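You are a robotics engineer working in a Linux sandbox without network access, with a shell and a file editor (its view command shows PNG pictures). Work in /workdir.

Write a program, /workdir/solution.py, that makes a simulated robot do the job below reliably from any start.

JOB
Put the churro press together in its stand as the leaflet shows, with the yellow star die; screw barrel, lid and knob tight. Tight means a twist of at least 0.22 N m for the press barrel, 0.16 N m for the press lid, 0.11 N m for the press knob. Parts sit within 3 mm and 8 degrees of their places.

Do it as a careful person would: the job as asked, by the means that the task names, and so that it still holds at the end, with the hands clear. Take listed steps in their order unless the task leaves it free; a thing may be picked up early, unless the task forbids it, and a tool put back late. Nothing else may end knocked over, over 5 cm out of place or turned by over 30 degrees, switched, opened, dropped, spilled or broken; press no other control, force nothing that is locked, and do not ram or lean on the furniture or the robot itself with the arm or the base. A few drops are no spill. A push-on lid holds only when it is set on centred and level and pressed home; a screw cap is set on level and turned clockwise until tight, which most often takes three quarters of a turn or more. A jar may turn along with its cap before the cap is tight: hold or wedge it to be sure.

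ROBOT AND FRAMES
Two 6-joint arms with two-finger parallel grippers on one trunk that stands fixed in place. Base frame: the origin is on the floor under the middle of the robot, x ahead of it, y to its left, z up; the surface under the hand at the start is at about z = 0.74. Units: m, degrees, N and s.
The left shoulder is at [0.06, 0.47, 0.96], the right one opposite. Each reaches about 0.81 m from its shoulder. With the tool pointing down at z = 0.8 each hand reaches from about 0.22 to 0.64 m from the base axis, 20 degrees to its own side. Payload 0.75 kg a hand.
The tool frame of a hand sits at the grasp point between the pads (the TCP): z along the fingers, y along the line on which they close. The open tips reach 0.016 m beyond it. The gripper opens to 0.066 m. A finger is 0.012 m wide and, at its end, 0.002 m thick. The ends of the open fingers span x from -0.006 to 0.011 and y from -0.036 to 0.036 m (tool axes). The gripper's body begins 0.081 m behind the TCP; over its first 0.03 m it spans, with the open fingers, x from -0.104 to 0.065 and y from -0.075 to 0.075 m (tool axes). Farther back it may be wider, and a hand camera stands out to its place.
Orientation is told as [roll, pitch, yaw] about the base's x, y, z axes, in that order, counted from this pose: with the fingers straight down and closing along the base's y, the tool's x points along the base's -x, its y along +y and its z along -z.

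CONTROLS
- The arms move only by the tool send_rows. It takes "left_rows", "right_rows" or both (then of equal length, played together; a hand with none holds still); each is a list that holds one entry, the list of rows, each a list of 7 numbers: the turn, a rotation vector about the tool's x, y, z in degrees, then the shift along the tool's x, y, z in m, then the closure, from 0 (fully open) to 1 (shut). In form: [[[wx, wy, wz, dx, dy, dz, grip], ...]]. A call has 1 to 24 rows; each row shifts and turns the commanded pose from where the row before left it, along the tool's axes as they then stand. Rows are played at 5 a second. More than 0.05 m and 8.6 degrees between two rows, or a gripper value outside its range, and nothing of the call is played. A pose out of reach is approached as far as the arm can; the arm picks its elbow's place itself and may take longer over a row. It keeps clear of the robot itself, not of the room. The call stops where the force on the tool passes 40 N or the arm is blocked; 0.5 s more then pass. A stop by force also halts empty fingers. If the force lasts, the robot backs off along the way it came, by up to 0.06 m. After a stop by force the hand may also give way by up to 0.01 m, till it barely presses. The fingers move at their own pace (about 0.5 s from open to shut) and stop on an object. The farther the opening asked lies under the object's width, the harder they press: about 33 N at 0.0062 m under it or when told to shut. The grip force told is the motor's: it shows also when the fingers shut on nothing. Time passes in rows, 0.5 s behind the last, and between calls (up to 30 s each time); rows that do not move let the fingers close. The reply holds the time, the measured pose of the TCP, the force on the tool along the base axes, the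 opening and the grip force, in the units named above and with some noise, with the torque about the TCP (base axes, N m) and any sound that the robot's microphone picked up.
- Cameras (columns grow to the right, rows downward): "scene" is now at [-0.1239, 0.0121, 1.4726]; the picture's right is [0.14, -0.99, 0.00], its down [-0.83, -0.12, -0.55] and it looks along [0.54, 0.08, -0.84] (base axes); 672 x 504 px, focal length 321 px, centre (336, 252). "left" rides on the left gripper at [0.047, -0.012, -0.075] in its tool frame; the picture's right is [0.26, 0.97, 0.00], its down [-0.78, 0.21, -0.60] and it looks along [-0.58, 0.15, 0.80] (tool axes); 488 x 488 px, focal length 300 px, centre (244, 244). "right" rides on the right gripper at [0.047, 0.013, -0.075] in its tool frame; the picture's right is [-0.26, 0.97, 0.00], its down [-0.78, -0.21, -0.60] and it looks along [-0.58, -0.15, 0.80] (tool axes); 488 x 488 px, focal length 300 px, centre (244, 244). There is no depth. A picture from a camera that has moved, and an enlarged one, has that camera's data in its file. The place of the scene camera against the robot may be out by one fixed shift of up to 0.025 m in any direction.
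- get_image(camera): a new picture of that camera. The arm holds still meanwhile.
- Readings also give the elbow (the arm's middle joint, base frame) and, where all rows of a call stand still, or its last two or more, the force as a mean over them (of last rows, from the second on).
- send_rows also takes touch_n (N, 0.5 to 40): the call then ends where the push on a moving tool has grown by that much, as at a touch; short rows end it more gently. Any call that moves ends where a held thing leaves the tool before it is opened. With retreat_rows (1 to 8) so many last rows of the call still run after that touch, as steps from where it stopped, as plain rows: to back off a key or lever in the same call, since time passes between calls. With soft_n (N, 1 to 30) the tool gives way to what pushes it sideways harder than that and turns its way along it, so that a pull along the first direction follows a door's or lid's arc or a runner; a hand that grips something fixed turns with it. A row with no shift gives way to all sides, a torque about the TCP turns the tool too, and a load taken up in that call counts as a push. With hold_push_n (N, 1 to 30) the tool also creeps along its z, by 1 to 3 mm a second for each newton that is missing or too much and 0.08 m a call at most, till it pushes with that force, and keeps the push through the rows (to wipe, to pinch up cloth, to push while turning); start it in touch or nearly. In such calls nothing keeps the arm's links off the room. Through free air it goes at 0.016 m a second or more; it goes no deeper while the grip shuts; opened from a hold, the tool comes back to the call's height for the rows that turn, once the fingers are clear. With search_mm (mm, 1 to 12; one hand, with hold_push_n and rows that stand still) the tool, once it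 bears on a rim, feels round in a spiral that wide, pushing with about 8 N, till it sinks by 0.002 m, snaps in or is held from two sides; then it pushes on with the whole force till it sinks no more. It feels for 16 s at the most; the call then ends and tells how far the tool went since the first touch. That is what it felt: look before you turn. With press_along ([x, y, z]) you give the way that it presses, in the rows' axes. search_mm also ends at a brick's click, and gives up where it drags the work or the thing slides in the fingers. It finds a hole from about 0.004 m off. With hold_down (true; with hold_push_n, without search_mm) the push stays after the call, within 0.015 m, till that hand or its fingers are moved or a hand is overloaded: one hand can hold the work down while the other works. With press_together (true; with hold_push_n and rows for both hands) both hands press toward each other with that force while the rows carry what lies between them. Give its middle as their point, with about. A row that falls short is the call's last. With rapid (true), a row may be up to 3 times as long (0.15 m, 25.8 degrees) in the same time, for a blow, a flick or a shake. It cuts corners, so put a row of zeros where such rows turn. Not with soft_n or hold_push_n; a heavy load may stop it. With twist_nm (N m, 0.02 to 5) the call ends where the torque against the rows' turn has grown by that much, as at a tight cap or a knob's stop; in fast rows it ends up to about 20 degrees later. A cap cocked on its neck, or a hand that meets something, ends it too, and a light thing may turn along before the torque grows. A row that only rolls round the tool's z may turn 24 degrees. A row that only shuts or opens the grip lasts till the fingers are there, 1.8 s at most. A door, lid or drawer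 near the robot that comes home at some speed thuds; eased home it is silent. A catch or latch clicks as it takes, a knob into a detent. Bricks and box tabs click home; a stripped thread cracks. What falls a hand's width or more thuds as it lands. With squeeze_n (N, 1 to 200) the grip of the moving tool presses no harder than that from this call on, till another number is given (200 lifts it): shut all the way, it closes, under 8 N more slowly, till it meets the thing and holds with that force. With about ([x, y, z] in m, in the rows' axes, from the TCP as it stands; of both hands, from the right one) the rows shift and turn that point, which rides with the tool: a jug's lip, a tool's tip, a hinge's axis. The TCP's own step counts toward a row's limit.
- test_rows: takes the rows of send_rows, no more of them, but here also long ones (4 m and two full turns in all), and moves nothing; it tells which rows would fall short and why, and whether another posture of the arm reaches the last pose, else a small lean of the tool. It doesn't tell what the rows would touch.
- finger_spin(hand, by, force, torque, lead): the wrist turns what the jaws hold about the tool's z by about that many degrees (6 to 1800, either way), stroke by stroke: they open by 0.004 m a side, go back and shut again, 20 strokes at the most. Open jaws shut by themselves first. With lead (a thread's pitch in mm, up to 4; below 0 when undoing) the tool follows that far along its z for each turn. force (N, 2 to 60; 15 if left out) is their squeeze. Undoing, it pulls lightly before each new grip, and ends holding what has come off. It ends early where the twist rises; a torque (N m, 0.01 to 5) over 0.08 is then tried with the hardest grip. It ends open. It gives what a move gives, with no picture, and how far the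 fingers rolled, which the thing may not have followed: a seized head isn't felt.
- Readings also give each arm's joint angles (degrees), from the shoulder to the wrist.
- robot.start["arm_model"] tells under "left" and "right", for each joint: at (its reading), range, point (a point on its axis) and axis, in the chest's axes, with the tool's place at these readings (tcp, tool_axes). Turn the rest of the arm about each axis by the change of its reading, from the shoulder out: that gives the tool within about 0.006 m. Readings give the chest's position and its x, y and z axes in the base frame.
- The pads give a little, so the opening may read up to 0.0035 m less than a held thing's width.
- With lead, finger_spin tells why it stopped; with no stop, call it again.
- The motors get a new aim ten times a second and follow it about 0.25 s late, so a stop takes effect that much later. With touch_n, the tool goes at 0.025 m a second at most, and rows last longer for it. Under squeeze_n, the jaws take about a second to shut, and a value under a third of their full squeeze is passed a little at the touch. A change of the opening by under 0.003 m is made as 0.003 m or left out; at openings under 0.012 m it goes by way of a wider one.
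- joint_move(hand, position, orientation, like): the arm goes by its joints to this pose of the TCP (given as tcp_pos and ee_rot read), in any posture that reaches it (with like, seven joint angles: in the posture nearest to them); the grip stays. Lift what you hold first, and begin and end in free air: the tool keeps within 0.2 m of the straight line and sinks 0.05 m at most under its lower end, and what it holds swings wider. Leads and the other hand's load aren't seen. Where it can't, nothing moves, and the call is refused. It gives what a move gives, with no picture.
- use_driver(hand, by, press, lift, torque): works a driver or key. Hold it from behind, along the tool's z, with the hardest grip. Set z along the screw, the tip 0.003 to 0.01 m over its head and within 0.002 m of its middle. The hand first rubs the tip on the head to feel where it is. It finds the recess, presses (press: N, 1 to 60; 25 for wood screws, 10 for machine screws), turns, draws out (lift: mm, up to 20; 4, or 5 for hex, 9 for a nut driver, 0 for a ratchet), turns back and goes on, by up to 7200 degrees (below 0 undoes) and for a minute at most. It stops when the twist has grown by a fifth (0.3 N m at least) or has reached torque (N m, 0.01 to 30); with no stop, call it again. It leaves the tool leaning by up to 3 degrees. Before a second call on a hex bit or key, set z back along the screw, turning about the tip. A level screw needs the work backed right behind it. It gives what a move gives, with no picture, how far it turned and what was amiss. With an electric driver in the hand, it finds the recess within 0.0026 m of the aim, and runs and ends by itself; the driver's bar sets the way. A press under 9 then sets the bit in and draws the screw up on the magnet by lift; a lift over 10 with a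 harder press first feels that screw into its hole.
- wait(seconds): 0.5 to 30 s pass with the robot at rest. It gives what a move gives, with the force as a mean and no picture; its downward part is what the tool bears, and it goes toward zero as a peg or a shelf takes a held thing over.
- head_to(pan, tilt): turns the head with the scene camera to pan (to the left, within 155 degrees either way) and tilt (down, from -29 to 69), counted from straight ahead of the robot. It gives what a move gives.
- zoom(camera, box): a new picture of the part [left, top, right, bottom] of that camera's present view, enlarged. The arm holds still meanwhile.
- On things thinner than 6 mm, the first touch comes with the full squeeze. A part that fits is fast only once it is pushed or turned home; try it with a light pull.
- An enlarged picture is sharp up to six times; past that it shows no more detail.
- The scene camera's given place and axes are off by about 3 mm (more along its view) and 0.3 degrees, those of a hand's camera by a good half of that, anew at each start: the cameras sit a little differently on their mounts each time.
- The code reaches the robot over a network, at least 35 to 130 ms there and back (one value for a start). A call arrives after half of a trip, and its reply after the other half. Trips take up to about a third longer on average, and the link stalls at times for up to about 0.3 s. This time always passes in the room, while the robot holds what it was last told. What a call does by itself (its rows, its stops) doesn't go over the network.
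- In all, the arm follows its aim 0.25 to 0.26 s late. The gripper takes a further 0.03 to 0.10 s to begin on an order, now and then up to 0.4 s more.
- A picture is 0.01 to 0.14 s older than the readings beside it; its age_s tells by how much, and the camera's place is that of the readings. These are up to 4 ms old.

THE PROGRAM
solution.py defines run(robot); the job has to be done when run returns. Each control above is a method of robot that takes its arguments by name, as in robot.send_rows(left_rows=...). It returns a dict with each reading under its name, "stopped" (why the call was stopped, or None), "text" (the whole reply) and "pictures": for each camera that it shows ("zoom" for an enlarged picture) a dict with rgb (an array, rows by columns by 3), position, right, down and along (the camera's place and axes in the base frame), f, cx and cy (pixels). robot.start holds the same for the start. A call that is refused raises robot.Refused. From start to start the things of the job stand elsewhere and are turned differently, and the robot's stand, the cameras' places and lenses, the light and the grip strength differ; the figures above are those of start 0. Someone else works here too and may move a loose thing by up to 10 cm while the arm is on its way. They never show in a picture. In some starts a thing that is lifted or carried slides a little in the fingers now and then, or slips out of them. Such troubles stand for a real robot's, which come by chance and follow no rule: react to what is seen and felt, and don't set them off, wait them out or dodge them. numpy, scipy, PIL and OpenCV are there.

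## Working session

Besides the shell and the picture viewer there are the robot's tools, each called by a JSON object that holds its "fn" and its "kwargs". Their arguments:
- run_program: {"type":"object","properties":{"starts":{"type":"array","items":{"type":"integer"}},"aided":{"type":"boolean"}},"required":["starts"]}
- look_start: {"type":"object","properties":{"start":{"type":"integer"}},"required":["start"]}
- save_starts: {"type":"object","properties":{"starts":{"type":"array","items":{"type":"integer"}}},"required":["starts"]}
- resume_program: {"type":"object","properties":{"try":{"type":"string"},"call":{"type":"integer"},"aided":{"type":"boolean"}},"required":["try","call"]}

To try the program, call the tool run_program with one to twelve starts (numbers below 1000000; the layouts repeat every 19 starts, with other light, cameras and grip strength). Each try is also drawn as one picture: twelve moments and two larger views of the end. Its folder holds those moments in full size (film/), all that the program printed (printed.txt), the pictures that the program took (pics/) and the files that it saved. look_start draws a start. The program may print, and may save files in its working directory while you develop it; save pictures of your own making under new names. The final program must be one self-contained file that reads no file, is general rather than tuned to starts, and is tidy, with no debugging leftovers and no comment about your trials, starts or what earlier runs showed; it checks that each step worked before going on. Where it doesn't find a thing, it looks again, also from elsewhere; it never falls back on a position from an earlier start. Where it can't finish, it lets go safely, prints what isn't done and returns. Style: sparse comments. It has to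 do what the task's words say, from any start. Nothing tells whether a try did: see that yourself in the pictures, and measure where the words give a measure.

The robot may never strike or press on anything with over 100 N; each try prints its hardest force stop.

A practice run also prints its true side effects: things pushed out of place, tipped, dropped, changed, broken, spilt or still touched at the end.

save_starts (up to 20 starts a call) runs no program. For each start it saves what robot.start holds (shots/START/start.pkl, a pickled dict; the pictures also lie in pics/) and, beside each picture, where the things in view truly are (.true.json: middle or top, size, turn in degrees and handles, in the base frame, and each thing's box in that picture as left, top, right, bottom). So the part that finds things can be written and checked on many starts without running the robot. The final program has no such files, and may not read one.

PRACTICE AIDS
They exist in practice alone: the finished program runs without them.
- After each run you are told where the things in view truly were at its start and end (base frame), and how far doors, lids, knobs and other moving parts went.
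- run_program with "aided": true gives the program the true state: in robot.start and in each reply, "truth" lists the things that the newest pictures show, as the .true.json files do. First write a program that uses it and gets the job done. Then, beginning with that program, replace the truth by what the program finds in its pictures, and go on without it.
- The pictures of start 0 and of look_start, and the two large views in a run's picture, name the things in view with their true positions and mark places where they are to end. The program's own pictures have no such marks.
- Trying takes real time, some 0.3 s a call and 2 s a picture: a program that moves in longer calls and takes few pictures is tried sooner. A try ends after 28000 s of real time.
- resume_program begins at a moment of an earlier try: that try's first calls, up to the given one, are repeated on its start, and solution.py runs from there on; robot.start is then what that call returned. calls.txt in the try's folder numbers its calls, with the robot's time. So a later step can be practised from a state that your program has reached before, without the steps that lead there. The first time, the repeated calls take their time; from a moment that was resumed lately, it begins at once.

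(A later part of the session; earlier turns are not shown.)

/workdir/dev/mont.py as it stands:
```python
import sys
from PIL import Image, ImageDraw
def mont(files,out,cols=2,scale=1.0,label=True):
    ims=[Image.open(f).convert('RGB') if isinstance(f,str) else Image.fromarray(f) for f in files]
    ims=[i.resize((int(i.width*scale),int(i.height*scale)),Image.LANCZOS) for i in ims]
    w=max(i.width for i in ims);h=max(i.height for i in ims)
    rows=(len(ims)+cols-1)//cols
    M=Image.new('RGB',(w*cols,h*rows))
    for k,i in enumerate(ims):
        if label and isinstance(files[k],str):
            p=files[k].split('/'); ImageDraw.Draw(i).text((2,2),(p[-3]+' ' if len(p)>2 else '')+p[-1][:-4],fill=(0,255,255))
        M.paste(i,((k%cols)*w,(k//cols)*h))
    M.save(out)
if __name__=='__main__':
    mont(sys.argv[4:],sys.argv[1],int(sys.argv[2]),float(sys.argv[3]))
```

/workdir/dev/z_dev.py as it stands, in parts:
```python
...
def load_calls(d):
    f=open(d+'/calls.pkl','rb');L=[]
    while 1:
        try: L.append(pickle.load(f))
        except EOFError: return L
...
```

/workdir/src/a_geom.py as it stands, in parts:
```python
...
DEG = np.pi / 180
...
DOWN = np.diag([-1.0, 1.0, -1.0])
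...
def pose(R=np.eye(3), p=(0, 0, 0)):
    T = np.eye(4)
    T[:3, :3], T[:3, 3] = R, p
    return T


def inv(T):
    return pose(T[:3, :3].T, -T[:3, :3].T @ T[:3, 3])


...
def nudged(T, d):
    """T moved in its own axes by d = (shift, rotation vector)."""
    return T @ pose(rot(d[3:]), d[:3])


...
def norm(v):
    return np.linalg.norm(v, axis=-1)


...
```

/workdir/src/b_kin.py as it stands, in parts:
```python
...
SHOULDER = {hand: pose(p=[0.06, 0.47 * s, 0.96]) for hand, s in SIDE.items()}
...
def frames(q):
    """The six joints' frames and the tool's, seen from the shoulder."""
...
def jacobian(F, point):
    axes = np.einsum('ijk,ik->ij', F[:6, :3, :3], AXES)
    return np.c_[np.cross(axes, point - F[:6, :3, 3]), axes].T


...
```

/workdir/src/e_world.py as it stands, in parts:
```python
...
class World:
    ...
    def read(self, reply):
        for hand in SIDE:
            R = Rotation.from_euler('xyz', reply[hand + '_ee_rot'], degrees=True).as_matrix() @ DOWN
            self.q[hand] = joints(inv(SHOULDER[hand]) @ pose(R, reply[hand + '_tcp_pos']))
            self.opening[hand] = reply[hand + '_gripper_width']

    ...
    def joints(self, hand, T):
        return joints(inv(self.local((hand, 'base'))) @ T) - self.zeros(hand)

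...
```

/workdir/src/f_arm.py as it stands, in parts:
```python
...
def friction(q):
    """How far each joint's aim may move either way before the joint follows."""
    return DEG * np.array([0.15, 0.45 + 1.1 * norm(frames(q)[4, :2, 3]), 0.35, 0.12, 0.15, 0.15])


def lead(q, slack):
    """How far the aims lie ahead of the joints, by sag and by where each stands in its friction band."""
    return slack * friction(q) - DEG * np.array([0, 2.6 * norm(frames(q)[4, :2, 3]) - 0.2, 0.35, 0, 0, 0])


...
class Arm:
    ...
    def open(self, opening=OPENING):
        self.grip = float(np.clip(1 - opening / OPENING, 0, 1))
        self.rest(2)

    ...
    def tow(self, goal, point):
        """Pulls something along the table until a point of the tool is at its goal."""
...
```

```bash
cd /workdir && for s in 101 103 106 97; do echo == $s; grep -E "TOW|tow |STOP|CLOSED stand|regained" runs/029_start$s/log.txt | head -14 | cut -c1-230; done
```

```text
== 101
   1     1 regained [0.02 1.01 0.28 0.   0.02 0.02]
   3     6 regained [0.   0.83 0.35 0.   0.   0.  ]
  70   151 TOW left tilt 15 cost 1.6 [-238.29   16.8    -0.  ]
  84   174 CLOSED stand 8.2 31.0 [-2.29 -0.76  0.42 -0.06 -0.01 -0.04]
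  86   179 STOP left stopped in row 17 (left hand): the force on the tool passed its limit at 40 N (the readings are from after the stop); the commanded pose is now the measured one left joints allow a turn about the tool's z of: 
  87   180 regained [ 0.03  1.45 -0.05 -0.05  0.43  0.04]
  99   192 TOW left tilt 15 cost 1.5 [-234.17   16.8     0.  ]
 112   212 CLOSED stand 8.2 30.9 [-1.86 -1.37  1.27 -0.57 -0.33 -0.22]
 114   218 STOP left stopped in row 20 (left hand): the force on the tool passed its limit at 40 N (the readings are from after the stop); the commanded pose is now the measured one left joints allow a turn about the tool's z of: 
 115   218 regained [ 0.    1.24  0.35  0.    0.01 -0.  ]
 127   231 TOW left tilt 15 cost 1.5 [-236.97   16.68    0.  ]
 142   253 CLOSED stand 8.2 31.0 [-2.36 -0.53  1.18 -0.22  0.03 -0.03]
 144   258 STOP left stopped in row 17 (left hand): the force on the tool passed its limit at 40 N (the readings are from after the stop); the commanded pose is now the measured one left joints allow a turn about the tool's z of: 
 145   258 regained [0.   1.25 0.35 0.   0.   0.  ]
== 103
   1     1 regained [0.   0.92 0.48 0.01 0.18 0.  ]
   3     6 regained [0.   0.9  0.35 0.   0.   0.  ]
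  70   156 TOW left tilt 15 cost 1.9 [-251.54   39.52   -0.01]
  85   179 CLOSED stand 8.1 33.1 [-2.53  0.24  0.73  0.04  0.06 -0.14]
  87   182 STOP left stopped in row 9 (left hand): the force on the tool passed its limit at 40 N (the readings are from after the stop); the commanded pose is now the measured one left joints allow a turn about the tool's z of: [
  88   183 regained [ 0.01  1.33  0.31 -0.    0.01  0.  ]
 100   195 TOW left tilt 15 cost 1.9 [-251.34   39.58    0.  ]
 113   216 CLOSED stand 8.1 33.2 [-1.99 -0.76  0.27 -0.07  0.12 -0.05]
 115   220 STOP left stopped in row 17 (left hand): the force on the tool passed its limit at 40 N (the readings are from after the stop); the commanded pose is now the measured one left joints allow a turn about the tool's z of: 
 116   221 regained [0.   1.29 0.35 0.   0.   0.  ]
 128   233 TOW left tilt 15 cost 1.8 [-250.19   39.22    0.  ]
 145   259 CLOSED stand 8.1 33.3 [-2.80  0.82  0.89  0.12  0.27 -0.09]
 147   262 STOP left stopped in row 9 (left hand): the force on the tool passed its limit at 40 N (the readings are from after the stop); the commanded pose is now the measured one left joints allow a turn about the tool's z of: [
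 148   263 regained [0.   1.29 0.35 0.   0.   0.  ]
== 106
   1     1 regained [ 0.03  1.01  0.4  -0.14 -0.02 -0.05]
   3     5 regained [0.   0.82 0.35 0.   0.   0.  ]
  75   157 TOW right tilt 40 cost 2.6 [-248.72   58.32   -0.01]
  87   177 CLOSED stand 8.2 30.1 [-1.66  1.34 -0.22  0.33 -0.06  0.39]
  89   181 STOP right stopped in row 17 (right hand): the force on the tool passed its limit at 40 N (the readings are from after the stop); the commanded pose is now the measured one right joints allow a turn about the tool's z o
  90   182 regained [-0.01  1.32  0.21 -0.04  0.32  0.02]
 103   195 TOW right tilt 40 cost 2.4 [-246.89   59.35   -0.  ]
 115   216 CLOSED stand 8.2 30.0 [-1.23  1.20 -0.28  0.62 -0.34  0.09]
 117   221 STOP right stopped in row 18 (right hand): the force on the tool passed its limit at 40 N (the readings are from after the stop); the commanded pose is now the measured one right joints allow a turn about the tool's z o
 118   222 regained [-0.    1.3   0.42 -0.02 -0.18 -0.06]
 131   235 TOW right tilt 40 cost 2.2 [-244.66   60.81   -0.  ]
 143   256 CLOSED stand 8.4 30.1 [-1.57  1.27 -0.47  0.32  0.28  0.23]
 145   260 STOP right stopped in row 14 (right hand): the force on the tool passed its limit at 40 N (the readings are from after the stop); the commanded pose is now the measured one right joints allow a turn about the tool's z o
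 146   261 regained [ 0.    1.28  0.29 -0.05  0.16  0.05]
== 97
   1     1 regained [ 0.01  1.09  0.38  0.   -0.01  0.01]
   3     6 regained [0.   0.76 0.35 0.   0.   0.  ]
  69   152 TOW right tilt 15 cost 1.8 [-201.97  -31.21    0.  ]
  82   174 CLOSED stand 8.4 25.5 [-1.33 -0.81  0.62 -0.40  0.49  0.42]
  84   177 STOP right stopped in row 9 (right hand): the force on the tool passed its limit at 40 N (the readings are from after the stop); the commanded pose is now the measured one right joints allow a turn about the tool's z of
  85   178 regained [ 0.03  1.31  0.28 -0.11  0.06  0.08]
  97   189 TOW right tilt 15 cost 1.7 [-200.3   -30.04   -0.  ]
 108   208 CLOSED stand 8.4 25.4 [-1.13 -1.49  0.11 -0.02  0.11 -0.15]
 110   211 STOP right stopped in row 13 (right hand): the force on the tool passed its limit at 40 N (the readings are from after the stop); the commanded pose is now the measured one right joints allow a turn about the tool's z o
 111   212 regained [0.   1.28 0.35 0.   0.   0.  ]
 123   224 TOW right tilt 15 cost 1.7 [-199.68  -29.66   -0.  ]
 135   245 CLOSED stand 8.4 25.3 [-1.60  0.85 -0.06 -0.18  0.25  0.10]
 137   248 STOP right stopped in row 9 (right hand): the force on the tool passed its limit at 40 N (the readings are from after the stop); the commanded pose is now the measured one right joints allow a turn about the tool's z of
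 138   248 regained [ 0.01  1.29  0.31 -0.    0.02  0.01]
```

```bash
cd /workdir && grep -n -A22 "def tow" dev/src_old6/f_arm.py; for d in runs/028_start*; do echo == $d; grep -E "TOW |tow |STOP" $d/log.txt | head -7 | cut -c1-170; done
```

```text
225:    def tow(self, goal, point):
226-        """Pulls something along the table until a point of the tool is at its goal."""
227-        way, lag = unit(self.miss(goal, point)[:3] * [1, 1, 0]), np.zeros(3)
228-        self.shift([UP * 0.005])
229-        while (left := self.miss(goal, point)[:3] * [1, 1, 0]) @ way > 0.003:
230-            if norm(lag) > 0.055:
231-                raise Trouble('the stand does not slide')
232-            step = unit(left) * min(0.015, norm(left))
233-            self.shift(np.outer([0.25, 0.5, 0.75, 1], step))
234-            lag += step - left + self.miss(goal, point)[:3] * [1, 1, 0]
235-            note('    tow', show(self.miss(goal, point)), lag / MM, self.reply[self.hand + '_wrist_force'], self.opening)
236-            if not self.gripping:
237-                raise Trouble('the fingers slid off the stand')
238-
239-    def press(self, force):
240-        """Leans down harder by so many newtons."""
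241-        F = frames(self.q)
242-        give = jacobian(F, F[-1, :3, 3])[2] * -force / STIFFNESS
243-        self.play(self.aim + np.outer([0.25, 0.5, 0.75, 1], give))
244-
245-    def roll(self, angle, step=12 * DEG, sink=0.0, **options):
246-        """Turns the wrist clockwise, seen from behind, while the aim sinks."""
247-        T, rows = frames(self.aim)[-1], math.ceil(abs(angle) / step)
== runs/028_start58
  71   165 TOW left tilt 15 cost 0.9 [-178.03   55.25    0.  ]
  88   194     tow [-171.94 51.03 -0.17  0.50  0.86 -0.67] [-7.64 -0.65  0.  ] [28.2, -22.7, -1.0] 0.0083
  89   196     tow [-160.59 44.43 -0.23  0.31  0.98 -1.01] [-10.67  -2.98   0.  ] [27.3, -19.8, -0.9] 0.0083
  90   197     tow [-147.42 38.51  0.61  0.07  1.02 -1.21] [-11.96  -4.9    0.  ] [27.9, -19.6, -1.3] 0.0083
  91   198     tow [-134.33 33.67  0.25 -0.17  1.05 -1.31] [-13.39  -5.94   0.  ] [26.5, -17.9, -1.9] 0.0083
  92   200     tow [-120.04 29.68  0.97 -0.25  0.98 -1.41] [-13.64  -6.29   0.  ] [26.4, -15.2, -2.2] 0.0083
  93   201     tow [-105.03 25.84  1.20 -0.46  0.88 -1.39] [-13.19  -6.53   0.  ] [24.4, -16.0, -3.6] 0.0083
== runs/028_start59
  67   143 TOW right tilt 15 cost 1.7 [-201.29  -29.57    0.  ]
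  83   168 STOP right stopped in row 4 (right hand): the force on the tool passed its limit at 40 N (the readings are from after the stop); the commanded pose is now the 
  96   180 TOW right tilt 15 cost 1.6 [-199.31  -27.93    0.  ]
 111   203 STOP right stopped in row 4 (right hand): the force on the tool passed its limit at 40 N (the readings are from after the stop); the commanded pose is now the 
 124   215 TOW right tilt 15 cost 1.5 [-196.98  -26.02    0.  ]
 138   236     tow [-193.36 -22.90 -0.02 -0.38  0.77  0.62] [-9.71  1.71  0.  ] [31.3, 23.7, -0.9] 0.0083
 139   238     tow [-181.89 -17.16  0.45 -0.21  0.85  1.08] [-13.13   5.68   0.  ] [31.2, 20.8, -0.7] 0.0083
== runs/028_start60
  71   151 TOW right tilt 0 cost 0.4 [-47.99 -35.05  -0.  ]
  87   174     tow [-43.77 -30.22  1.05 -0.14  0.59  0.09] [-7.17 -3.15  0.  ] [18.9, 26.6, -0.4] 0.0083
  88   176     tow [-33.84 -19.51  1.86  0.04  0.71  0.24] [-9.58 -0.96  0.  ] [20.4, 25.2, -3.2] 0.0083
  89   177     tow [-22.62 -10.16  1.87  0.33  0.67  0.50] [-11.36   0.9    0.  ] [19.7, 24.4, -3.2] 0.0083
  90   179     tow [-10.81 -2.65  1.82  0.43  0.87  0.67] [-13.23   2.26   0.  ] [19.5, 22.6, -2.6] 0.0083
  91   180     tow [-1.47  1.52  1.80  0.48  0.99  0.64] [-14.7    3.78   0.  ] [20.8, 19.8, -2.7] 0.0083
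== runs/028_start64
  83   183 TOW left tilt 0 cost 0.3 [-58.45   9.25  -0.  ]
  99   209     tow [-57.30  6.40  0.41  0.44  0.89 -0.17] [-11.96  -0.27   0.  ] [20.9, -21.4, -1.6] 0.0082
 100   211     tow [-44.19  0.62  0.97 -0.14  0.90 -0.90] [-13.76  -4.39   0.  ] [21.5, -17.9, -1.0] 0.0082
 101   212     tow [-31.40 -1.44  1.68 -0.57  0.98 -1.02] [-15.97  -6.24   0.  ] [22.2, -15.0, -1.3] 0.0082
 102   214     tow [-16.19 -2.04  1.82 -0.75  0.88 -1.25] [-15.74  -7.53   0.  ] [19.8, -14.7, -1.7] 0.0082
 103   215     tow [-2.81 -0.86  1.97 -0.97  0.99 -1.36] [-17.24  -8.22   0.  ] [16.3, -7.0, -3.7] 0.0086
== runs/028_start66
  68   138 TOW left tilt 0 cost 0.2 [-86.78  33.27  -0.  ]
  84   162     tow [-82.02 28.45  0.52 -0.02  0.62 -0.30] [-7.97  0.54  0.  ] [24.1, -21.7, 0.3] 0.0083
  85   164     tow [-68.84 20.51  1.25 -0.41  0.72 -0.67] [-8.96 -2.48  0.  ] [22.7, -18.4, 0.1] 0.0083
  86   165     tow [-56.03 15.30  1.22 -0.45  0.60 -0.93] [-10.53  -3.41   0.  ] [24.0, -17.0, -0.1] 0.0083
  87   166     tow [-42.66 10.84  1.31 -0.52  0.62 -1.09] [-11.63  -3.92   0.  ] [23.0, -16.0, 0.5] 0.0083
  88   168     tow [-27.30  6.44  1.40 -0.69  0.70 -1.25] [-10.8   -4.63   0.  ] [21.5, -14.4, 0.2] 0.0083
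  89   169     tow [-13.92  3.48  1.28 -0.76  0.72 -1.19] [-12.03  -4.15   0.  ] [21.7, -16.4, -0.3] 0.0083
== runs/028_start71
  73   165 TOW right tilt 15 cost 1.4 [-191.61  -35.73    0.  ]
  90   192     tow [-189.96 -32.23 -0.28 -0.56  1.22  0.28] [-10.7    0.47   0.  ] [27.2, 24.3, -2.2] 0.0086
  91   193     tow [-178.72 -25.64  0.05 -0.29  1.36  0.38] [-14.24   4.55   0.  ] [27.4, 21.0, -2.8] 0.0086
  92   195     tow [-167.39 -21.36  0.09 -0.07  1.42  0.67] [-17.76   6.7    0.  ] [26.6, 17.4, -2.1] 0.0086
  93   196     tow [-154.04 -18.31  0.13  0.01  1.45  0.94] [-19.3    7.85   0.  ] [26.5, 16.7, -2.5] 0.0086
  94   197     tow [-138.77 -15.86 -0.39  0.05  1.39  0.78] [-18.91   8.53   0.  ] [24.0, 14.0, -2.8] 0.0086
  95   199     tow [-125.20 -14.67 -0.52 -0.08  1.43  0.73] [-20.25   8.02   0.  ] [24.6, 14.3, -2.3] 0.0086
== runs/028_start72
  70   158 TOW left tilt 40 cost 2.3 [-222.76  -56.28   -0.  ]
  83   178     tow [-223.69 -57.14 -0.45  0.43  0.69 -1.70] [-13.4   -4.38   0.  ] [33.9, -19.5, -3.9] 0.0084
  84   179     tow [-214.94 -58.43  0.16  0.15  0.61 -2.49] [-19.18  -9.39   0.  ] [34.8, -15.4, -3.5] 0.0084
  85   180     tow [-204.92 -57.91  0.15 -0.14  0.45 -3.22] [-23.63 -12.8    0.  ] [33.6, -11.9, -3.2] 0.0084
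  86   182     tow [-192.77 -55.87  1.04 -0.29  0.41 -3.68] [-25.92 -14.84   0.  ] [31.4, -8.8, -1.5] 0.0084
  87   183     tow [-179.01 -52.01  1.92 -0.45  0.29 -3.77] [-26.56 -15.16   0.  ] [29.0, -7.9, -2.1] 0.0084
  88   184     tow [-164.64 -47.85  2.39 -0.59  0.24 -3.82] [-26.6  -15.18   0.  ] [28.5, -9.1, -4.6] 0.0084
== runs/028_start73
  82   163 TOW left tilt 15 cost 0.5 [-180.94   27.76   -0.  ]
  96   186     tow [-176.00 24.03  0.45  0.50  0.75 -0.48] [-9.02 -1.22  0.  ] [26.4, -17.6, -2.2] 0.0081
  97   188     tow [-165.14 18.96  0.98  0.38  0.97 -0.86] [-13.02  -4.27   0.  ] [27.6, -16.5, -0.2] 0.0081
  98   189     tow [-150.84 14.90  0.94  0.22  0.88 -0.87] [-13.62  -6.62   0.  ] [27.5, -14.8, -2.3] 0.0081
  99   190     tow [-137.77 12.81  0.81  0.22  0.92 -0.85] [-15.48  -7.23   0.  ] [27.3, -12.8, -1.1] 0.0081
 100   192     tow [-123.10 11.50  1.08  0.19  0.88 -0.82] [-15.74  -7.15   0.  ] [25.4, -11.4, -2.7] 0.0081
 101   193     tow [-107.33  9.99  1.05  0.17  0.83 -0.68] [-14.91  -7.27   0.  ] [23.5, -10.2, -1.4] 0.0085
== runs/028_start76
  70   154 TOW left tilt 15 cost 0.4 [-206.65   32.59   -0.01]
  84   174     tow [-204.04 29.12 -0.12  0.27  0.84 -0.20] [-10.25  -1.05   0.  ] [30.6, -18.9, -2.5] 0.0084
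  85   176     tow [-192.78 23.57  0.99 -0.04  0.98 -0.55] [-13.85  -4.48   0.  ] [30.0, -16.1, -3.5] 0.0084
  86   177     tow [-179.84 19.87  0.97 -0.21  0.92 -0.96] [-15.79  -6.36   0.  ] [28.9, -13.0, -2.6] 0.0084
  87   179     tow [-165.27 16.70  0.92 -0.29  0.87 -1.17] [-16.13  -7.87   0.  ] [27.5, -11.1, -3.1] 0.0084
  88   180     tow [-150.71 15.18  0.87 -0.34  0.73 -1.26] [-16.5   -7.89   0.  ] [27.1, -10.5, -3.7] 0.0084
  89   182     tow [-135.44 14.40  0.95 -0.31  0.78 -1.28] [-16.15  -7.17   0.  ] [24.9, -8.9, -4.1] 0.0084
== runs/028_start86
```

```bash
cd /workdir && cat src/b_kin.py; cat dev/z_dev.py | head -120
```

```text
# -------------------------------------------------------------- kinematics

SHOULDER = {hand: pose(p=[0.06, 0.47 * s, 0.96]) for hand, s in SIDE.items()}
LINKS = np.array([[0, 0, 0], [0, 0, 0], [0.05955, 0, 0.3], [0.2, 0, 0], [0.1, 0, 0], [0.1047, 0, 0]])
AXES = np.eye(3)[[2, 1, 1, 0, 1, 0]]
TURNS = skew(AXES)
FLANGE = pose(ry(np.pi / 2), [0.095, 0, 0])
LOWEST = np.radians([-150, -60, 30, -160, 12, -166])
HIGHEST = np.radians([150, 66, 168, 160, 118, 166])
OPENING = 0.066
FINGERTIP = 0.016
FINGER = MM * np.array([[x, y, z] for z, xs, thick in ((16, (-6, 7), 2), (-45, (-22, 22), 23), (-82, (-22, 22), 26))
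                        for x in xs for y in (0, thick)])
MOUNT = {hand: pose(Rotation.from_matrix([[0.2535 * s, -0.777, -0.5765],
                                          [0.967, 0.204 * s, 0.151 * s],
                                          [0.0, -0.596, 0.803]]).as_matrix(), [0.0476, -0.0125 * s, -0.0758])
         for hand, s in SIDE.items()}


def frames(q):
    """The six joints' frames and the tool's, seen from the shoulder."""
    q = (np.asarray(q) - [0, 0, np.pi / 2, 0, 0, 0])[..., None, None]
    A = np.zeros(q.shape[:-2] + (4, 4))
    A[..., :3, :3] = np.eye(3) + np.sin(q) * TURNS + (1 - np.cos(q)) * (TURNS @ TURNS)
    A[..., :3, 3], A[..., 3, 3] = LINKS, 1
    F = [A[..., 0, :, :]]
    for i in range(1, 6):
        F.append(F[-1] @ A[..., i, :, :])
    return np.stack(F + [F[-1] @ FLANGE], -3)


def joints(T):
    """The joint angles that give tool poses T, seen from the shoulder."""
    upper, bend, fore = norm(LINKS[2]), np.arctan2(LINKS[2, 0], LINKS[2, 2]), 0.3
    x, y, z = np.moveaxis(T[..., :3, 3] - (LINKS[5, 0] + FLANGE[0, 3]) * T[..., :3, 2], -1, 0)
    span = np.sqrt(x * x + y * y + z * z)
    rise = np.arccos(np.clip((upper ** 2 + span ** 2 - fore ** 2) / (2 * upper * span), -1, 1))
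    elbow = np.arccos(np.clip((span ** 2 - upper ** 2 - fore ** 2) / (2 * upper * fore), -1, 1))
    q = np.stack([np.arctan2(y, x), np.arctan2(np.hypot(x, y), z) - rise - bend, elbow + bend] + 3 * [0 * x], -1)
    M = np.swapaxes(frames(q)[..., 2, :3, :3], -1, -2) @ T[..., :3, :3] @ FLANGE[:3, :3].T
    q[..., 3] = np.arctan2(M[..., 1, 0], -M[..., 2, 0])
    q[..., 4] = np.arccos(np.clip(M[..., 0, 0], -1, 1))
    q[..., 5] = np.arctan2(M[..., 0, 1], M[..., 0, 2])
    return q


def leeway(q):
    """How far the joints are from their limits; below 0 where a pose is out of reach."""
    return np.minimum(q - LOWEST, HIGHEST - q).min(-1)


def jacobian(F, point):
    axes = np.einsum('ijk,ik->ij', F[:6, :3, :3], AXES)
    return np.c_[np.cross(axes, point - F[:6, :3, 3]), axes].T


def hand_balls(opening):
    """Balls (x, y, z, radius) that cover the gripper, in the tool's frame."""
    tip, root = FINGER[:4], FINGER[4:8]
    corners = np.array([tip + t * (root - tip) for t in (0, 0.07, 0.15, 0.25, 0.37, 0.5, 0.65, 0.82, 1, 1.2)])
    finger = np.concatenate([corners, (corners[:, :2] + corners[:, 2:]) / 2], 1).reshape(-1, 3)
    finger = np.c_[finger + [0, opening / 2, 0], np.zeros(len(finger))]
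    rail = [[x, y, -0.1, 0.022] for x in (-0.014, 0.014) for y in np.linspace(-0.058, 0.058, 6)]
    housing = [[x, y, -0.103, 0.026] for x in (-0.082, -0.055, -0.03, 0.043) for y in (-0.025, 0, 0.025)]
    rest = [[0.05, 0, -0.085, 0.028], [-0.07, 0, -0.135, 0.04], [0, 0, -0.14, 0.05], [0, 0, -0.19, 0.045]]
    return np.vstack([finger, finger * [1, -1, 1, 1], rail, housing, rest])


def arm_balls(F, balls):
    """The hand's balls and those of the links, for arms with frames F."""
    T = F[..., -1, :, :]
    hand = balls[:, :3] @ np.swapaxes(T[..., :3, :3], -1, -2) + T[..., None, :3, 3]
    shoulder, elbow, wrist = (F[..., i, None, :3, 3] for i in (1, 2, 4))
    t = np.linspace(0, 1, 8)[:, None]
    centres = np.concatenate([hand, elbow + t * (wrist - elbow), elbow + t[1:4] * (shoulder - elbow)], -2)
    return centres, np.r_[balls[:, 3], np.full(11, 0.042)]


# ---- development aids
import os, pickle, json, time, sys, traceback
np.set_printoptions(precision=2, suppress=True, linewidth=200)
cv2.setNumThreads(1)
NAMES={'stand':'press stand','ring':'nozzle ring','die':'star die','seal':'sealing ring','barrel':'press barrel','piston':'press piston','lid':'press lid','bar':'handle bar','knob':'press knob'}
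class DEV: n=0; clock=0; truth={}; log=None; shots=0; drop=0
def note(*a):
    if DEV.log is None: DEV.log=open('log.txt','a')
    print('%4d %5.0f'%(DEV.n,DEV.clock),*a,file=DEV.log,flush=True)
def show(d): return '['+' '.join('%5.2f'%v for v in np.r_[d[:3]/MM,d[3:]/DEG])+']'
def where(T): return '(%.1f %.1f %.1f lean %.1f yaw %.0f)'%(*(T[:3,3]/MM),lean(T)/DEG,heading(T[:3,0])/DEG)
def extra_text(r):
    return ' | '.join(l for l in r['text'].split('\n') if not l.startswith(('clock','left_','right_','chest','head pan')))
def overlay(picture,name,T,hidden,img=None,col=(0,255,255)):
    if img is None: img=picture.rgb.copy()
    for p in picture.outline(SHAPES[name],T,hidden)[1]: cv2.circle(img,tuple(np.round(p*16).astype(int).tolist()),12,col,-1,cv2.LINE_AA,4)
    return img
def save_img(tag,img):
    os.makedirs('fit',exist_ok=True);cv2.imwrite('fit/%04d_%s.jpg'%(DEV.n,tag),img[...,::-1],[1,88])
def note_fit(world,picture,camera,name,T,fit,hidden):
    C=world.pose(camera);A,B=C@T,C@fit.T
    d=np.r_[B[:3,3]-A[:3,3],rotvec(B[:3,:3]@A[:3,:3].T)]
    note('  see %-6s %-5s score %.2f share %.2f chi %5.1f'%(name,camera,fit.score,fit.share,world.surprise(camera,name,fit)),show(d),where(B))
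    if fit.score<0.66 and name not in ROUGH and DEV.log is not sys.stdout: fake_module();pickle.dump((world,camera,name),open('bad_%04d.pkl'%DEV.n,'wb'))
    save_img(camera+'_'+name,overlay(picture,name,fit.T,hidden))
class Spy:
    def __init__(s,robot): s._r=robot;s.start=robot.start;s.Refused=robot.Refused;s.see(robot.start)
    def see(s,r):
        DEV.clock=r.get('clock',DEV.clock)
        for t in r.get('truth',[]) or []: DEV.truth[t['name']]=dict(t,n=DEV.n)
    def __getattr__(s,name):
        if name.startswith('_'): raise AttributeError(name)
        def f(**k):
            DEV.n+=1
            if name=='send_rows' and DEV.drop:
                key=[a for a in k if a.endswith('_rows')][0];rows=[list(x) for x in k[key][0]];m=max(2,int(len(rows)*DEV.drop));DEV.drop=0
                rows=rows[:m];rows[-1][6]=rows[-2][6]=DEV.gape;s._r.send_rows(**{key:[rows]});DEV.n+=1
                r=dict(s._r.send_rows(**{key:[[[0,0,0,0,0,0,DEV.gape]]*2+[[0,0,0,0,0,0,1]]*5]}),stopped='DEV drop')
            else: r=getattr(s._r,name)(**k)
            s.see(r)
            pickle.dump((DEV.n,name,k,{a:b for a,b in r.items() if a not in('pictures','truth')}),open('calls.pkl','ab'))
            x=extra_text(r) if 'clock' in r else ''
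            if 'ound' in x or 'heard' in x: note('SOUND',x)
            return r
        return f
    def __reduce__(s): return (int,())
def truth(name):
    t=DEV.truth.get(NAMES.get(name,name))
    return t and 'TRUE@%d %s y%d t%s'%(t['n'],t['centre'],t['yaw'],t['tilt'])
def true_pose(name):
    t=DEV.truth[NAMES.get(name,name)]
    return pose(rz(t['yaw']*DEG),[*t['centre'][:2],t['centre'][2]-t['size'][2]/2])
def start_number(): return int(os.getcwd().split('start')[-1].split('_')[0])
def truth_world(world):
    for t in json.load(open([f for f in __import__('glob').glob('/workdir/shots/%d/pics/*scene*.true.json'%(start_number()%19))][0]))['things']: DEV.truth.setdefault(t['name'],dict(t,n=0))
    for n in NAMES:
        if n=='stand': world.put(n,pose(true_pose(n)[:3,:3],[*true_pose(n)[:2,3],TABLE]),[5,5,.1],[.05,.05,2])
        else: world.put(n,true_pose(n),5,8 if n=='die' else 1)
    for n in('nozzle tray','barrel tray'): world.fixtures[n]=(Shape().solid(rectangle(260,200),0,5.5).solid(rectangle(260,200),0,18,rectangle(250,190)),true_pose(n))
    T=true_pose('nozzle tray')
    for y in(-.08,.08): world.fixtures['die%f'%y]=(SHAPES['die'],shifted(T,[-.045,y,.009]))
    world.fixtures['platform']=(Shape().solid(rectangle(600,1400),0,105),pose(p=[-.13,0,TABLE]))
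    L=Shape().solid(rectangle(200,900),0,310);L.zone=True
    world.fixtures['leaflet']=(L,pose(ry(.38),[T[0,3]+.16,T[1,3]-.28,TABLE])@pose(p=[.1,0,0]))
    L=Shape().solid(rectangle(280,280),0,85);L.zone=True
    world.fixtures['basket']=(L,pose(p=[T[0,3]+.26,T[1,3]+.245,TABLE]))
def load_calls(d):
    f=open(d+'/calls.pkl','rb');L=[]
    while 1:
        try: L.append(pickle.load(f))
        except EOFError: return L
def note_lag(a,kind,slack): pickle.dump((a.hand,kind,a.q,a.aim,slack,a.world.held(a.hand)),open('lag.pkl','ab'))
def fake_module():
    import types
    m=types.ModuleType(__name__);m.__dict__.update(globals());sys.modules[__name__]=m
def checkpoint(tag,obj):
    fake_module();pickle.dump((DEV.n,DEV.truth,obj),open('cp_%s.pkl'%tag,'wb'));note('CHECKPOINT',tag,DEV.n)
def note_route(share,slant):
    if share<1: note('  ROUTE relaxed',share,slant)
CAND=[]
def note_candidate(name,tilt,C,fit,worth): CAND.append((worth,tilt,C@fit.T,fit))
def note_survey(world,picture):
    img=picture.rgb.copy()
    for n in world.holder: overlay(picture,n,inv(world.pose('scene'))@world.pose(n),world.screen('scene',[n]),img)
    save_img('survey',img)
def note_trouble(t): note('TROUBLE',t,'@',' > '.join('%s:%d'%(f.name,f.lineno) for f in traceback.extract_tb(t.__traceback__)[1:]))
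```

```bash
cd /workdir && cat dev/lib.py | head -60; ls runs | sed 's/_start.*//' | sort | uniq -c | tail -12
```

```text
import glob,sys,os
sys.path.insert(0,'/workdir/dev')
from mont import mont
for f in sorted(glob.glob('/workdir/src/*.py'))+['/workdir/dev/z_dev.py']: exec(compile(open(f).read(),f,'exec'))
DEV.log=sys.stdout
import types
_m=types.ModuleType('<run_path>');_m.__dict__.update(globals());sys.modules['<run_path>']=_m
def load_mosaic(s):
    n,tr,(w,m)=pickle.load(open(f'/workdir/runs/015_start{s}/cp_mosaic.pkl','rb'));return tr,w,m
def load_pic(run,n):
    a=[c[0] for c in load_calls('/workdir/runs/'+run) if c[1] in('zoom','get_image')]
    b=sorted({int(os.path.basename(f).split('_')[0]) for f in glob.glob(f'/workdir/runs/{run}/pics/*.png')})
    f=glob.glob(f'/workdir/runs/{run}/pics/{b[a.index(n)-len(a)]:03d}_*.json')[0];d=json.load(open(f));d['rgb']=cv2.imread(f[:-4]+'png')[...,::-1].copy();return d
def run_mosaic(run,last):
    t=[load_pic(run,n) for n in range(last-5,last+1)]
    return Picture(dict(t[0],rgb=np.vstack([np.hstack([x['rgb'] for x in t[i:i+3]]) for i in(0,3)])))
def load_job(run,tag,n=None):
    j=pickle.load(open(f'/workdir/runs/{run}/cp_{tag}.pkl','rb'))[2]
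    for o in (j,j.world,j.eyes,j.eyes.ground,*j.arms,*j.world.sights): o.__class__=globals()[type(o).__name__]
    if n: j.world.read([c[3] for c in load_calls('/workdir/runs/'+run) if c[0]<=n and 'left_tcp_pos' in c[3]][-1])
    return j
      1 018
      1 019
      1 020
      1 021
      6 022
      3 023
      1 024
      1 025
      3 026
      1 027
     10 028
     12 029
```

```bash
cd /workdir && export OPENBLAS_NUM_THREADS=1 && cat > dev/v1.py <<'E'
exec(open('/workdir/dev/lib.py').read())
import re
def state(r,h):
    R = Rotation.from_euler('xyz', r[h + '_ee_rot'], degrees=True).as_matrix() @ DOWN
    q = joints(inv(SHOULDER[h]) @ pose(R, r[h + '_tcp_pos']))
    F=frames(q);J=jacobian(F,F[-1,:3,3]);W=np.r_[r[h+'_wrist_force'],r[h+'_moment']]
    return q,J,W
if __name__=='__main__':
  for d in sorted(glob.glob('runs/02[68]_start*')):
    L={c[0]:c for c in load_calls(d)};hand=None;k=0
    for l in open(d+'/log.txt'):
        w=l.split()
        if len(w)>3 and w[2]=='TOW': hand=w[3];tl=w[5];k=0
        if len(w)>3 and w[2]=='tow':
            k+=1
            if k in(1,2,6,12):
                q,J,W=state(L[int(w[0])][3],hand)
                print(d[5:],hand[0],tl,k,np.degrees(q).round(),'|F| %.0f'%norm(W[:3]),'tau',(-J.T@W).round(2))
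E
python3 dev/v1.py
```

```text
026_start57 l 15 1 [-39.  46.  70. -11.  56.  50.] |F| 36 tau [-3.29  4.33 10.62 -0.38  6.58 -0.17]
026_start57 l 15 2 [-39.  44.  75. -11.  54.  50.] |F| 33 tau [-4.62  4.22 10.25 -0.68  6.14 -0.08]
026_start57 l 15 6 [-43.  36.  91. -12.  46.  47.] |F| 27 tau [-5.4   1.52  7.7  -0.99  4.82  0.  ]
026_start57 l 15 12 [-51.  26. 109. -12.  36.  41.] |F| 23 tau [-4.6   0.08  6.31 -0.91  4.    0.01]
026_start69 l 15 1 [-51.  47.  68. -14.  51.  44.] |F| 23 tau [-5.49  5.26  7.46 -0.85  3.95 -0.2 ]
026_start69 l 15 2 [-51.  46.  69. -13.  49.  42.] |F| 29 tau [-7.55  3.52  7.96 -1.38  4.98 -0.18]
026_start69 l 15 6 [-57.  44.  74. -11.  46.  35.] |F| 22 tau [-8.91  0.81  4.21 -2.01  3.   -0.05]
028_start58 l 15 1 [-44.  49.  65. -15.  63.  87.] |F| 36 tau [-3.37  4.9  10.65  0.13  6.81  0.01]
028_start58 l 15 2 [-44.  46.  70. -15.  61.  87.] |F| 34 tau [-4.07  4.48 10.19 -0.17  6.26 -0.01]
028_start58 l 15 6 [-47.  38.  87. -16.  52.  86.] |F| 29 tau [-4.72  2.42  8.95 -0.54  5.36  0.04]
028_start58 l 15 12 [-55.  27. 107. -18.  42.  83.] |F| 24 tau [-4.6   0.52  6.94 -0.82  4.4  -0.06]
028_start59 r 15 1 [ 43.  53.  56.  16.  66. -74.] |F| 39 tau [ 4.18  5.3  10.68  0.15  7.36  0.03]
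028_start59 r 15 2 [ 44.  50.  62.  16.  63. -74.] |F| 38 tau [ 5.34  4.98 10.53  0.51  6.89 -0.01]
028_start59 r 15 6 [ 47.  42.  78.  17.  55. -72.] |F| 31 tau [6.9  3.16 8.84 1.18 5.48 0.04]
028_start59 r 15 12 [ 56.  33.  96.  18.  45. -67.] |F| 25 tau [5.95 1.36 6.96 1.05 4.22 0.02]
028_start60 r 0 1 [ 60.  38.  83.   1.  55. -87.] |F| 33 tau [ 1.79  4.53 11.04  0.52  6.   -0.03]
028_start60 r 0 2 [ 61.  36.  88.   1.  53. -87.] |F| 33 tau [ 2.75  3.12 10.43  0.97  5.87  0.05]
028_start64 l 0 1 [-60.  37.  88.   4.  55.  46.] |F| 30 tau [-3.06  3.62  9.92 -1.16  5.32 -0.05]
028_start64 l 0 2 [-61.  35.  91.   4.  54.  44.] |F| 28 tau [-4.36  3.38  9.09 -1.67  4.63  0.01]
028_start66 l 0 1 [-49.  36.  89.   3.  54.  73.] |F| 32 tau [-1.68  4.88 11.5  -0.7   5.87  0.09]
028_start66 l 0 2 [-50.  34.  93.   4.  52.  72.] |F| 29 tau [-2.36  4.45 10.62 -0.87  5.37  0.14]
028_start66 l 0 6 [-54.  27. 106.   4.  47.  66.] |F| 27 tau [-3.11  3.71 10.   -1.33  4.66  0.09]
028_start71 r 15 1 [ 49.  51.  61.   6.  53. -13.] |F| 37 tau [3.22 4.1  9.91 0.5  6.54 0.08]
028_start71 r 15 2 [ 50.  48.  66.   5.  50. -13.] |F| 35 tau [4.57 3.27 9.28 0.95 5.95 0.13]
028_start71 r 15 6 [54. 40. 81.  3. 43. -7.] |F| 29 tau [6.37 2.48 7.99 1.53 4.59 0.09]
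028_start71 r 15 12 [63. 32. 98. -0. 35.  4.] |F| 22 tau [5.59 1.63 6.16 1.44 3.17 0.11]
028_start72 l 40 1 [-35.  59.  53. -43.  64. -87.] |F| 39 tau [-6.71  3.83  8.95  0.72  7.34 -0.17]
028_start72 l 40 2 [-36.  57.  57. -44.  62. -87.] |F| 38 tau [-8.99  3.85  9.08  0.37  7.29 -0.12]
028_start72 l 40 6 [-40.  50.  72. -47.  53. -85.] |F| 30 tau [-9.89  1.82  7.12  0.11  5.97  0.18]
028_start72 l 40 12 [-50.  43.  85. -52.  43. -85.] |F| 25 tau [-8.96 -1.13  4.3  -0.35  4.65  0.17]
028_start73 l 15 1 [-41.  45.  72. -21.  58.  84.] |F| 32 tau [-4.    3.37  9.25  0.11  5.91  0.01]
028_start73 l 15 2 [-41.  43.  76. -21.  56.  84.] |F| 32 tau [-4.82  4.41 10.12 -0.08  5.91 -0.07]
028_start73 l 15 6 [-46.  35.  91. -23.  48.  82.] |F| 26 tau [-6.03  2.8   8.1  -0.67  4.82  0.05]
028_start73 l 15 12 [-54.  26. 109. -26.  38.  79.] |F| 23 tau [-4.56  0.28  6.47 -0.61  4.07 -0.13]
028_start76 l 15 1 [-39.  46.  70. -11.  56.  50.] |F| 36 tau [-3.34  4.14 10.62 -0.42  6.68 -0.19]
028_start76 l 15 2 [-39.  44.  74. -11.  54.  50.] |F| 34 tau [-4.37  3.26  9.94 -0.61  6.23 -0.09]
028_start76 l 15 6 [-43.  36.  90. -11.  46.  47.] |F| 27 tau [-5.78  1.82  7.79 -1.17  4.76 -0.01]
028_start76 l 15 12 [-51.  26. 109. -12.  36.  40.] |F| 24 tau [-4.65  0.21  6.56 -0.84  4.06  0.05]
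```

```bash
cd /workdir && export OPENBLAS_NUM_THREADS=1 && cat > dev/v2.py <<'E'
exec(open('/workdir/dev/v1.py').read().split("if __name__")[0])
def track(d):
    aim={};out=[]
    for n,name,k,r in load_calls(d):
        if name=='joint_move':
            aim[k['hand']]=pose(Rotation.from_euler('xyz',k['orientation'],degrees=True).as_matrix()@DOWN,k['position'])
        elif name=='send_rows':
            h='left' if 'left_rows' in k else 'right'
            if r['stopped'] or aim.get(h) is None: aim[h]=None;continue
            for row in k[h+'_rows'][0]: aim[h]=nudged(aim[h],np.r_[row[3:6],np.radians(row[:3])])
            q,J,W=state(r,h);out.append((n,h,q,joints(inv(SHOULDER[h])@aim[h]),J,W,r[h+'_gripper_width'],k[h+'_rows'][0][-1][6]))
    return out
if __name__=='__main__':
  for d in ['runs/028_start58','runs/028_start59','runs/028_start72']:
    S=track(d);tow=[int(l.split()[0]) for l in open(d+'/log.txt') if ' tow [' in l]
    free=[s for s in S if s[7]<1]
    # model: F = -pinv(Jv^T) (K*(aim-q-sag))
    for cols in (3,5,6):
        X=[];Y=[]
        for n,h,q,a,J,W,o,g in free:
            A=np.linalg.pinv(J[:3,:cols].T);e=(a-q-lead(q,0))[:cols]
            X.append(-A*e);Y.append(W[:3])
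        X=np.vstack(X);Y=np.concatenate(Y);k=np.linalg.lstsq(X,Y,rcond=None)[0];print(d,cols,k.round(),'res',(Y-X@k).std().round(2),Y.std().round(2))
    X=[];Y=[]
    for n,h,q,a,J,W,o,g in free:
        A=np.linalg.inv(J.T)[:3];X.append(-A*(a-q-lead(q,0)));Y.append(W[:3])
    X=np.vstack(X);Y=np.concatenate(Y);k=np.linalg.lstsq(X,Y,rcond=None)[0];print(d,'full',k.round(),'res',(Y-X@k).std().round(2))
    print('largest free',[(s[0],int(s[2][2]/DEG),s[5][:3].round()) for s in sorted(free,key=lambda s:-norm(s[5][:3]))[:4]])
    for n,h,q,a,J,W,o,g in S:
        if n in tow[:2]+tow[5:6]+tow[11:12] or n in(tow[0]-1,tow[0]-2): print(n,np.degrees(q).round(),'lag',np.degrees(a-q-lead(q,0)),'fr',np.degrees(friction(q))[1].round(2),W)
E
python3 dev/v2.py
```

```text
runs/028_start58 3 [12. 81. 38.] res 5.47 6.41
runs/028_start58 5 [ 28.  90. 157. 163. 133.] res 5.11 6.41
runs/028_start58 6 [ 28.  90. 157. 163. 133.   0.] res 5.11 6.41
runs/028_start58 full [ 69.  77.  35.  51.   1. -61.] res 5.41
largest free [(1043, 59, array([12., 24.,  6.])), (997, 58, array([-18., -19.,   2.])), (309, 57, array([-9., 24., -4.])), (14, 52, array([-8., 24.,  1.]))]
86 [-44.  51.  60. -15.  66.  87.] lag [-0.21  0.71  0.56 -0.16  0.02  0.07] fr 1.06 [ 2.6  -1.3   3.4  -0.32 -0.1   0.16]
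87 [-44.  51.  60. -15.  66.  87.] lag [-0.22  0.23  0.5  -0.1   0.45 -0.1 ] fr 1.06 [-7.5   8.6  -2.2  -0.45 -0.28  0.15]
88 [-44.  49.  65. -15.  63.  87.] lag [-0.77 -0.43  1.64 -0.28  0.41 -0.04] fr 1.04 [ 28.2  -22.7   -1.     0.21   0.33  -0.09]
89 [-44.  46.  70. -15.  61.  87.] lag [-1.13 -0.45  1.61 -0.51  0.4   0.02] fr 1.03 [ 27.3  -19.8   -0.9    0.26   0.36  -0.12]
93 [-47.  38.  87. -16.  52.  86.] lag [-1.65 -0.63  1.29 -1.05  0.18  0.2 ] fr 0.97 [ 24.4  -16.    -3.6    0.31   0.29  -0.06]
99 [-55.  27. 107. -18.  42.  83.] lag [-1.51 -0.82  0.99 -0.98  0.25 -0.02] fr 0.9 [ 19.6  -12.4   -6.7    0.15  -0.01  -0.08]
runs/028_start59 3 [ 30. 118.   4.] res 6.88 7.97
runs/028_start59 5 [39. 96. 86. 42. 94.] res 7.28 7.97
runs/028_start59 6 [39. 96. 86. 42. 94.  0.] res 7.28 7.97
runs/028_start59 full [ 33. 124.  37.  45. -79.  -1.] res 6.14
largest free [(117, 52, array([23., 22., -4.])), (100, 49, array([-20., -19.,  -0.])), (69, 48, array([-19., -19.,   1.])), (98, 49, array([-19., -18.,   1.]))]
136 [ 43.  56.  51.  16.  70. -74.] lag [ 0.15  0.83 -0.14  0.26  0.22 -0.09] fr 1.08 [-6.9  -8.1   3.6   0.17 -0.28 -0.19]
137 [ 43.  56.  51.  16.  70. -74.] lag [ 0.15  0.43 -0.35  0.2   0.81  0.09] fr 1.08 [-5.4  -6.6   2.1   0.18 -0.45 -0.1 ]
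138 [ 43.  53.  56.  16.  66. -74.] lag [ 0.9  -0.27  0.9   0.27  1.01  0.16] fr 1.07 [31.3  23.7  -0.9  -0.29  0.32  0.15]
139 [ 44.  50.  62.  16.  63. -74.] lag [ 1.39 -0.2   0.57  0.44  1.18  0.1 ] fr 1.05 [31.2  20.8  -0.7  -0.4   0.39  0.13]
143 [ 47.  42.  78.  17.  55. -72.] lag [ 2.19 -0.57  0.81  0.87  0.68 -0.01] fr 1.0 [27.3  13.5  -1.9  -0.33  0.28  0.14]
149 [ 56.  33.  96.  18.  45. -67.] lag [ 2.03 -0.93  0.82  0.83  0.59  0.14] fr 0.94 [21.3  11.9  -3.7  -0.35  0.24  0.12]
runs/028_start72 3 [ 73. 102. 207.] res 4.86 7.86
runs/028_start72 5 [ 64. 108. 434. 177. 319.] res 4.43 7.86
runs/028_start72 6 [ 64. 108. 434. 177. 319.  -0.] res 4.43 7.86
runs/028_start72 full [ 84.  93. 158.   8. -12. -65.] res 4.64
largest free [(376, 118, array([17., -6., 30.])), (374, 118, array([15., -6., 31.])), (400, 117, array([11., -9., 29.])), (402, 117, array([10., -8., 29.]))]
81 [-35.  61.  48. -42.  68. -89.] lag [-0.3   0.69  0.16 -0.47 -0.22  0.09] fr 1.08 [ 1.6   1.5   2.9   0.03  0.15 -0.09]
82 [-35.  61.  48. -42.  68. -89.] lag [-0.3   0.14  0.27 -0.35  0.03 -0.31] fr 1.08 [ 5.3  -1.1   1.9  -0.08 -0.11  0.04]
83 [-35.  59.  53. -43.  64. -87.] lag [-1.41 -0.48  1.23  0.14  0.72 -0.46] fr 1.07 [ 33.9  -19.5   -3.9    0.08   0.13  -0.34]
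84 [-36.  57.  57. -44.  62. -87.] lag [-2.09 -0.53  1.23 -0.04  0.68 -0.22] fr 1.06 [ 34.8  -15.4   -3.5    0.06   0.13  -0.27]
88 [-40.  50.  72. -47.  53. -85.] lag [-3.02 -0.54  0.71 -0.3   0.78  0.31] fr 1.03 [28.5  -9.1  -4.6   0.01  0.15  0.11]
94 [-50.  43.  85. -52.  43. -85.] lag [-2.99 -0.71  0.42 -0.25  0.72  0.06] fr 0.98 [22.4  -7.1  -7.6   0.26  0.16  0.02]
```

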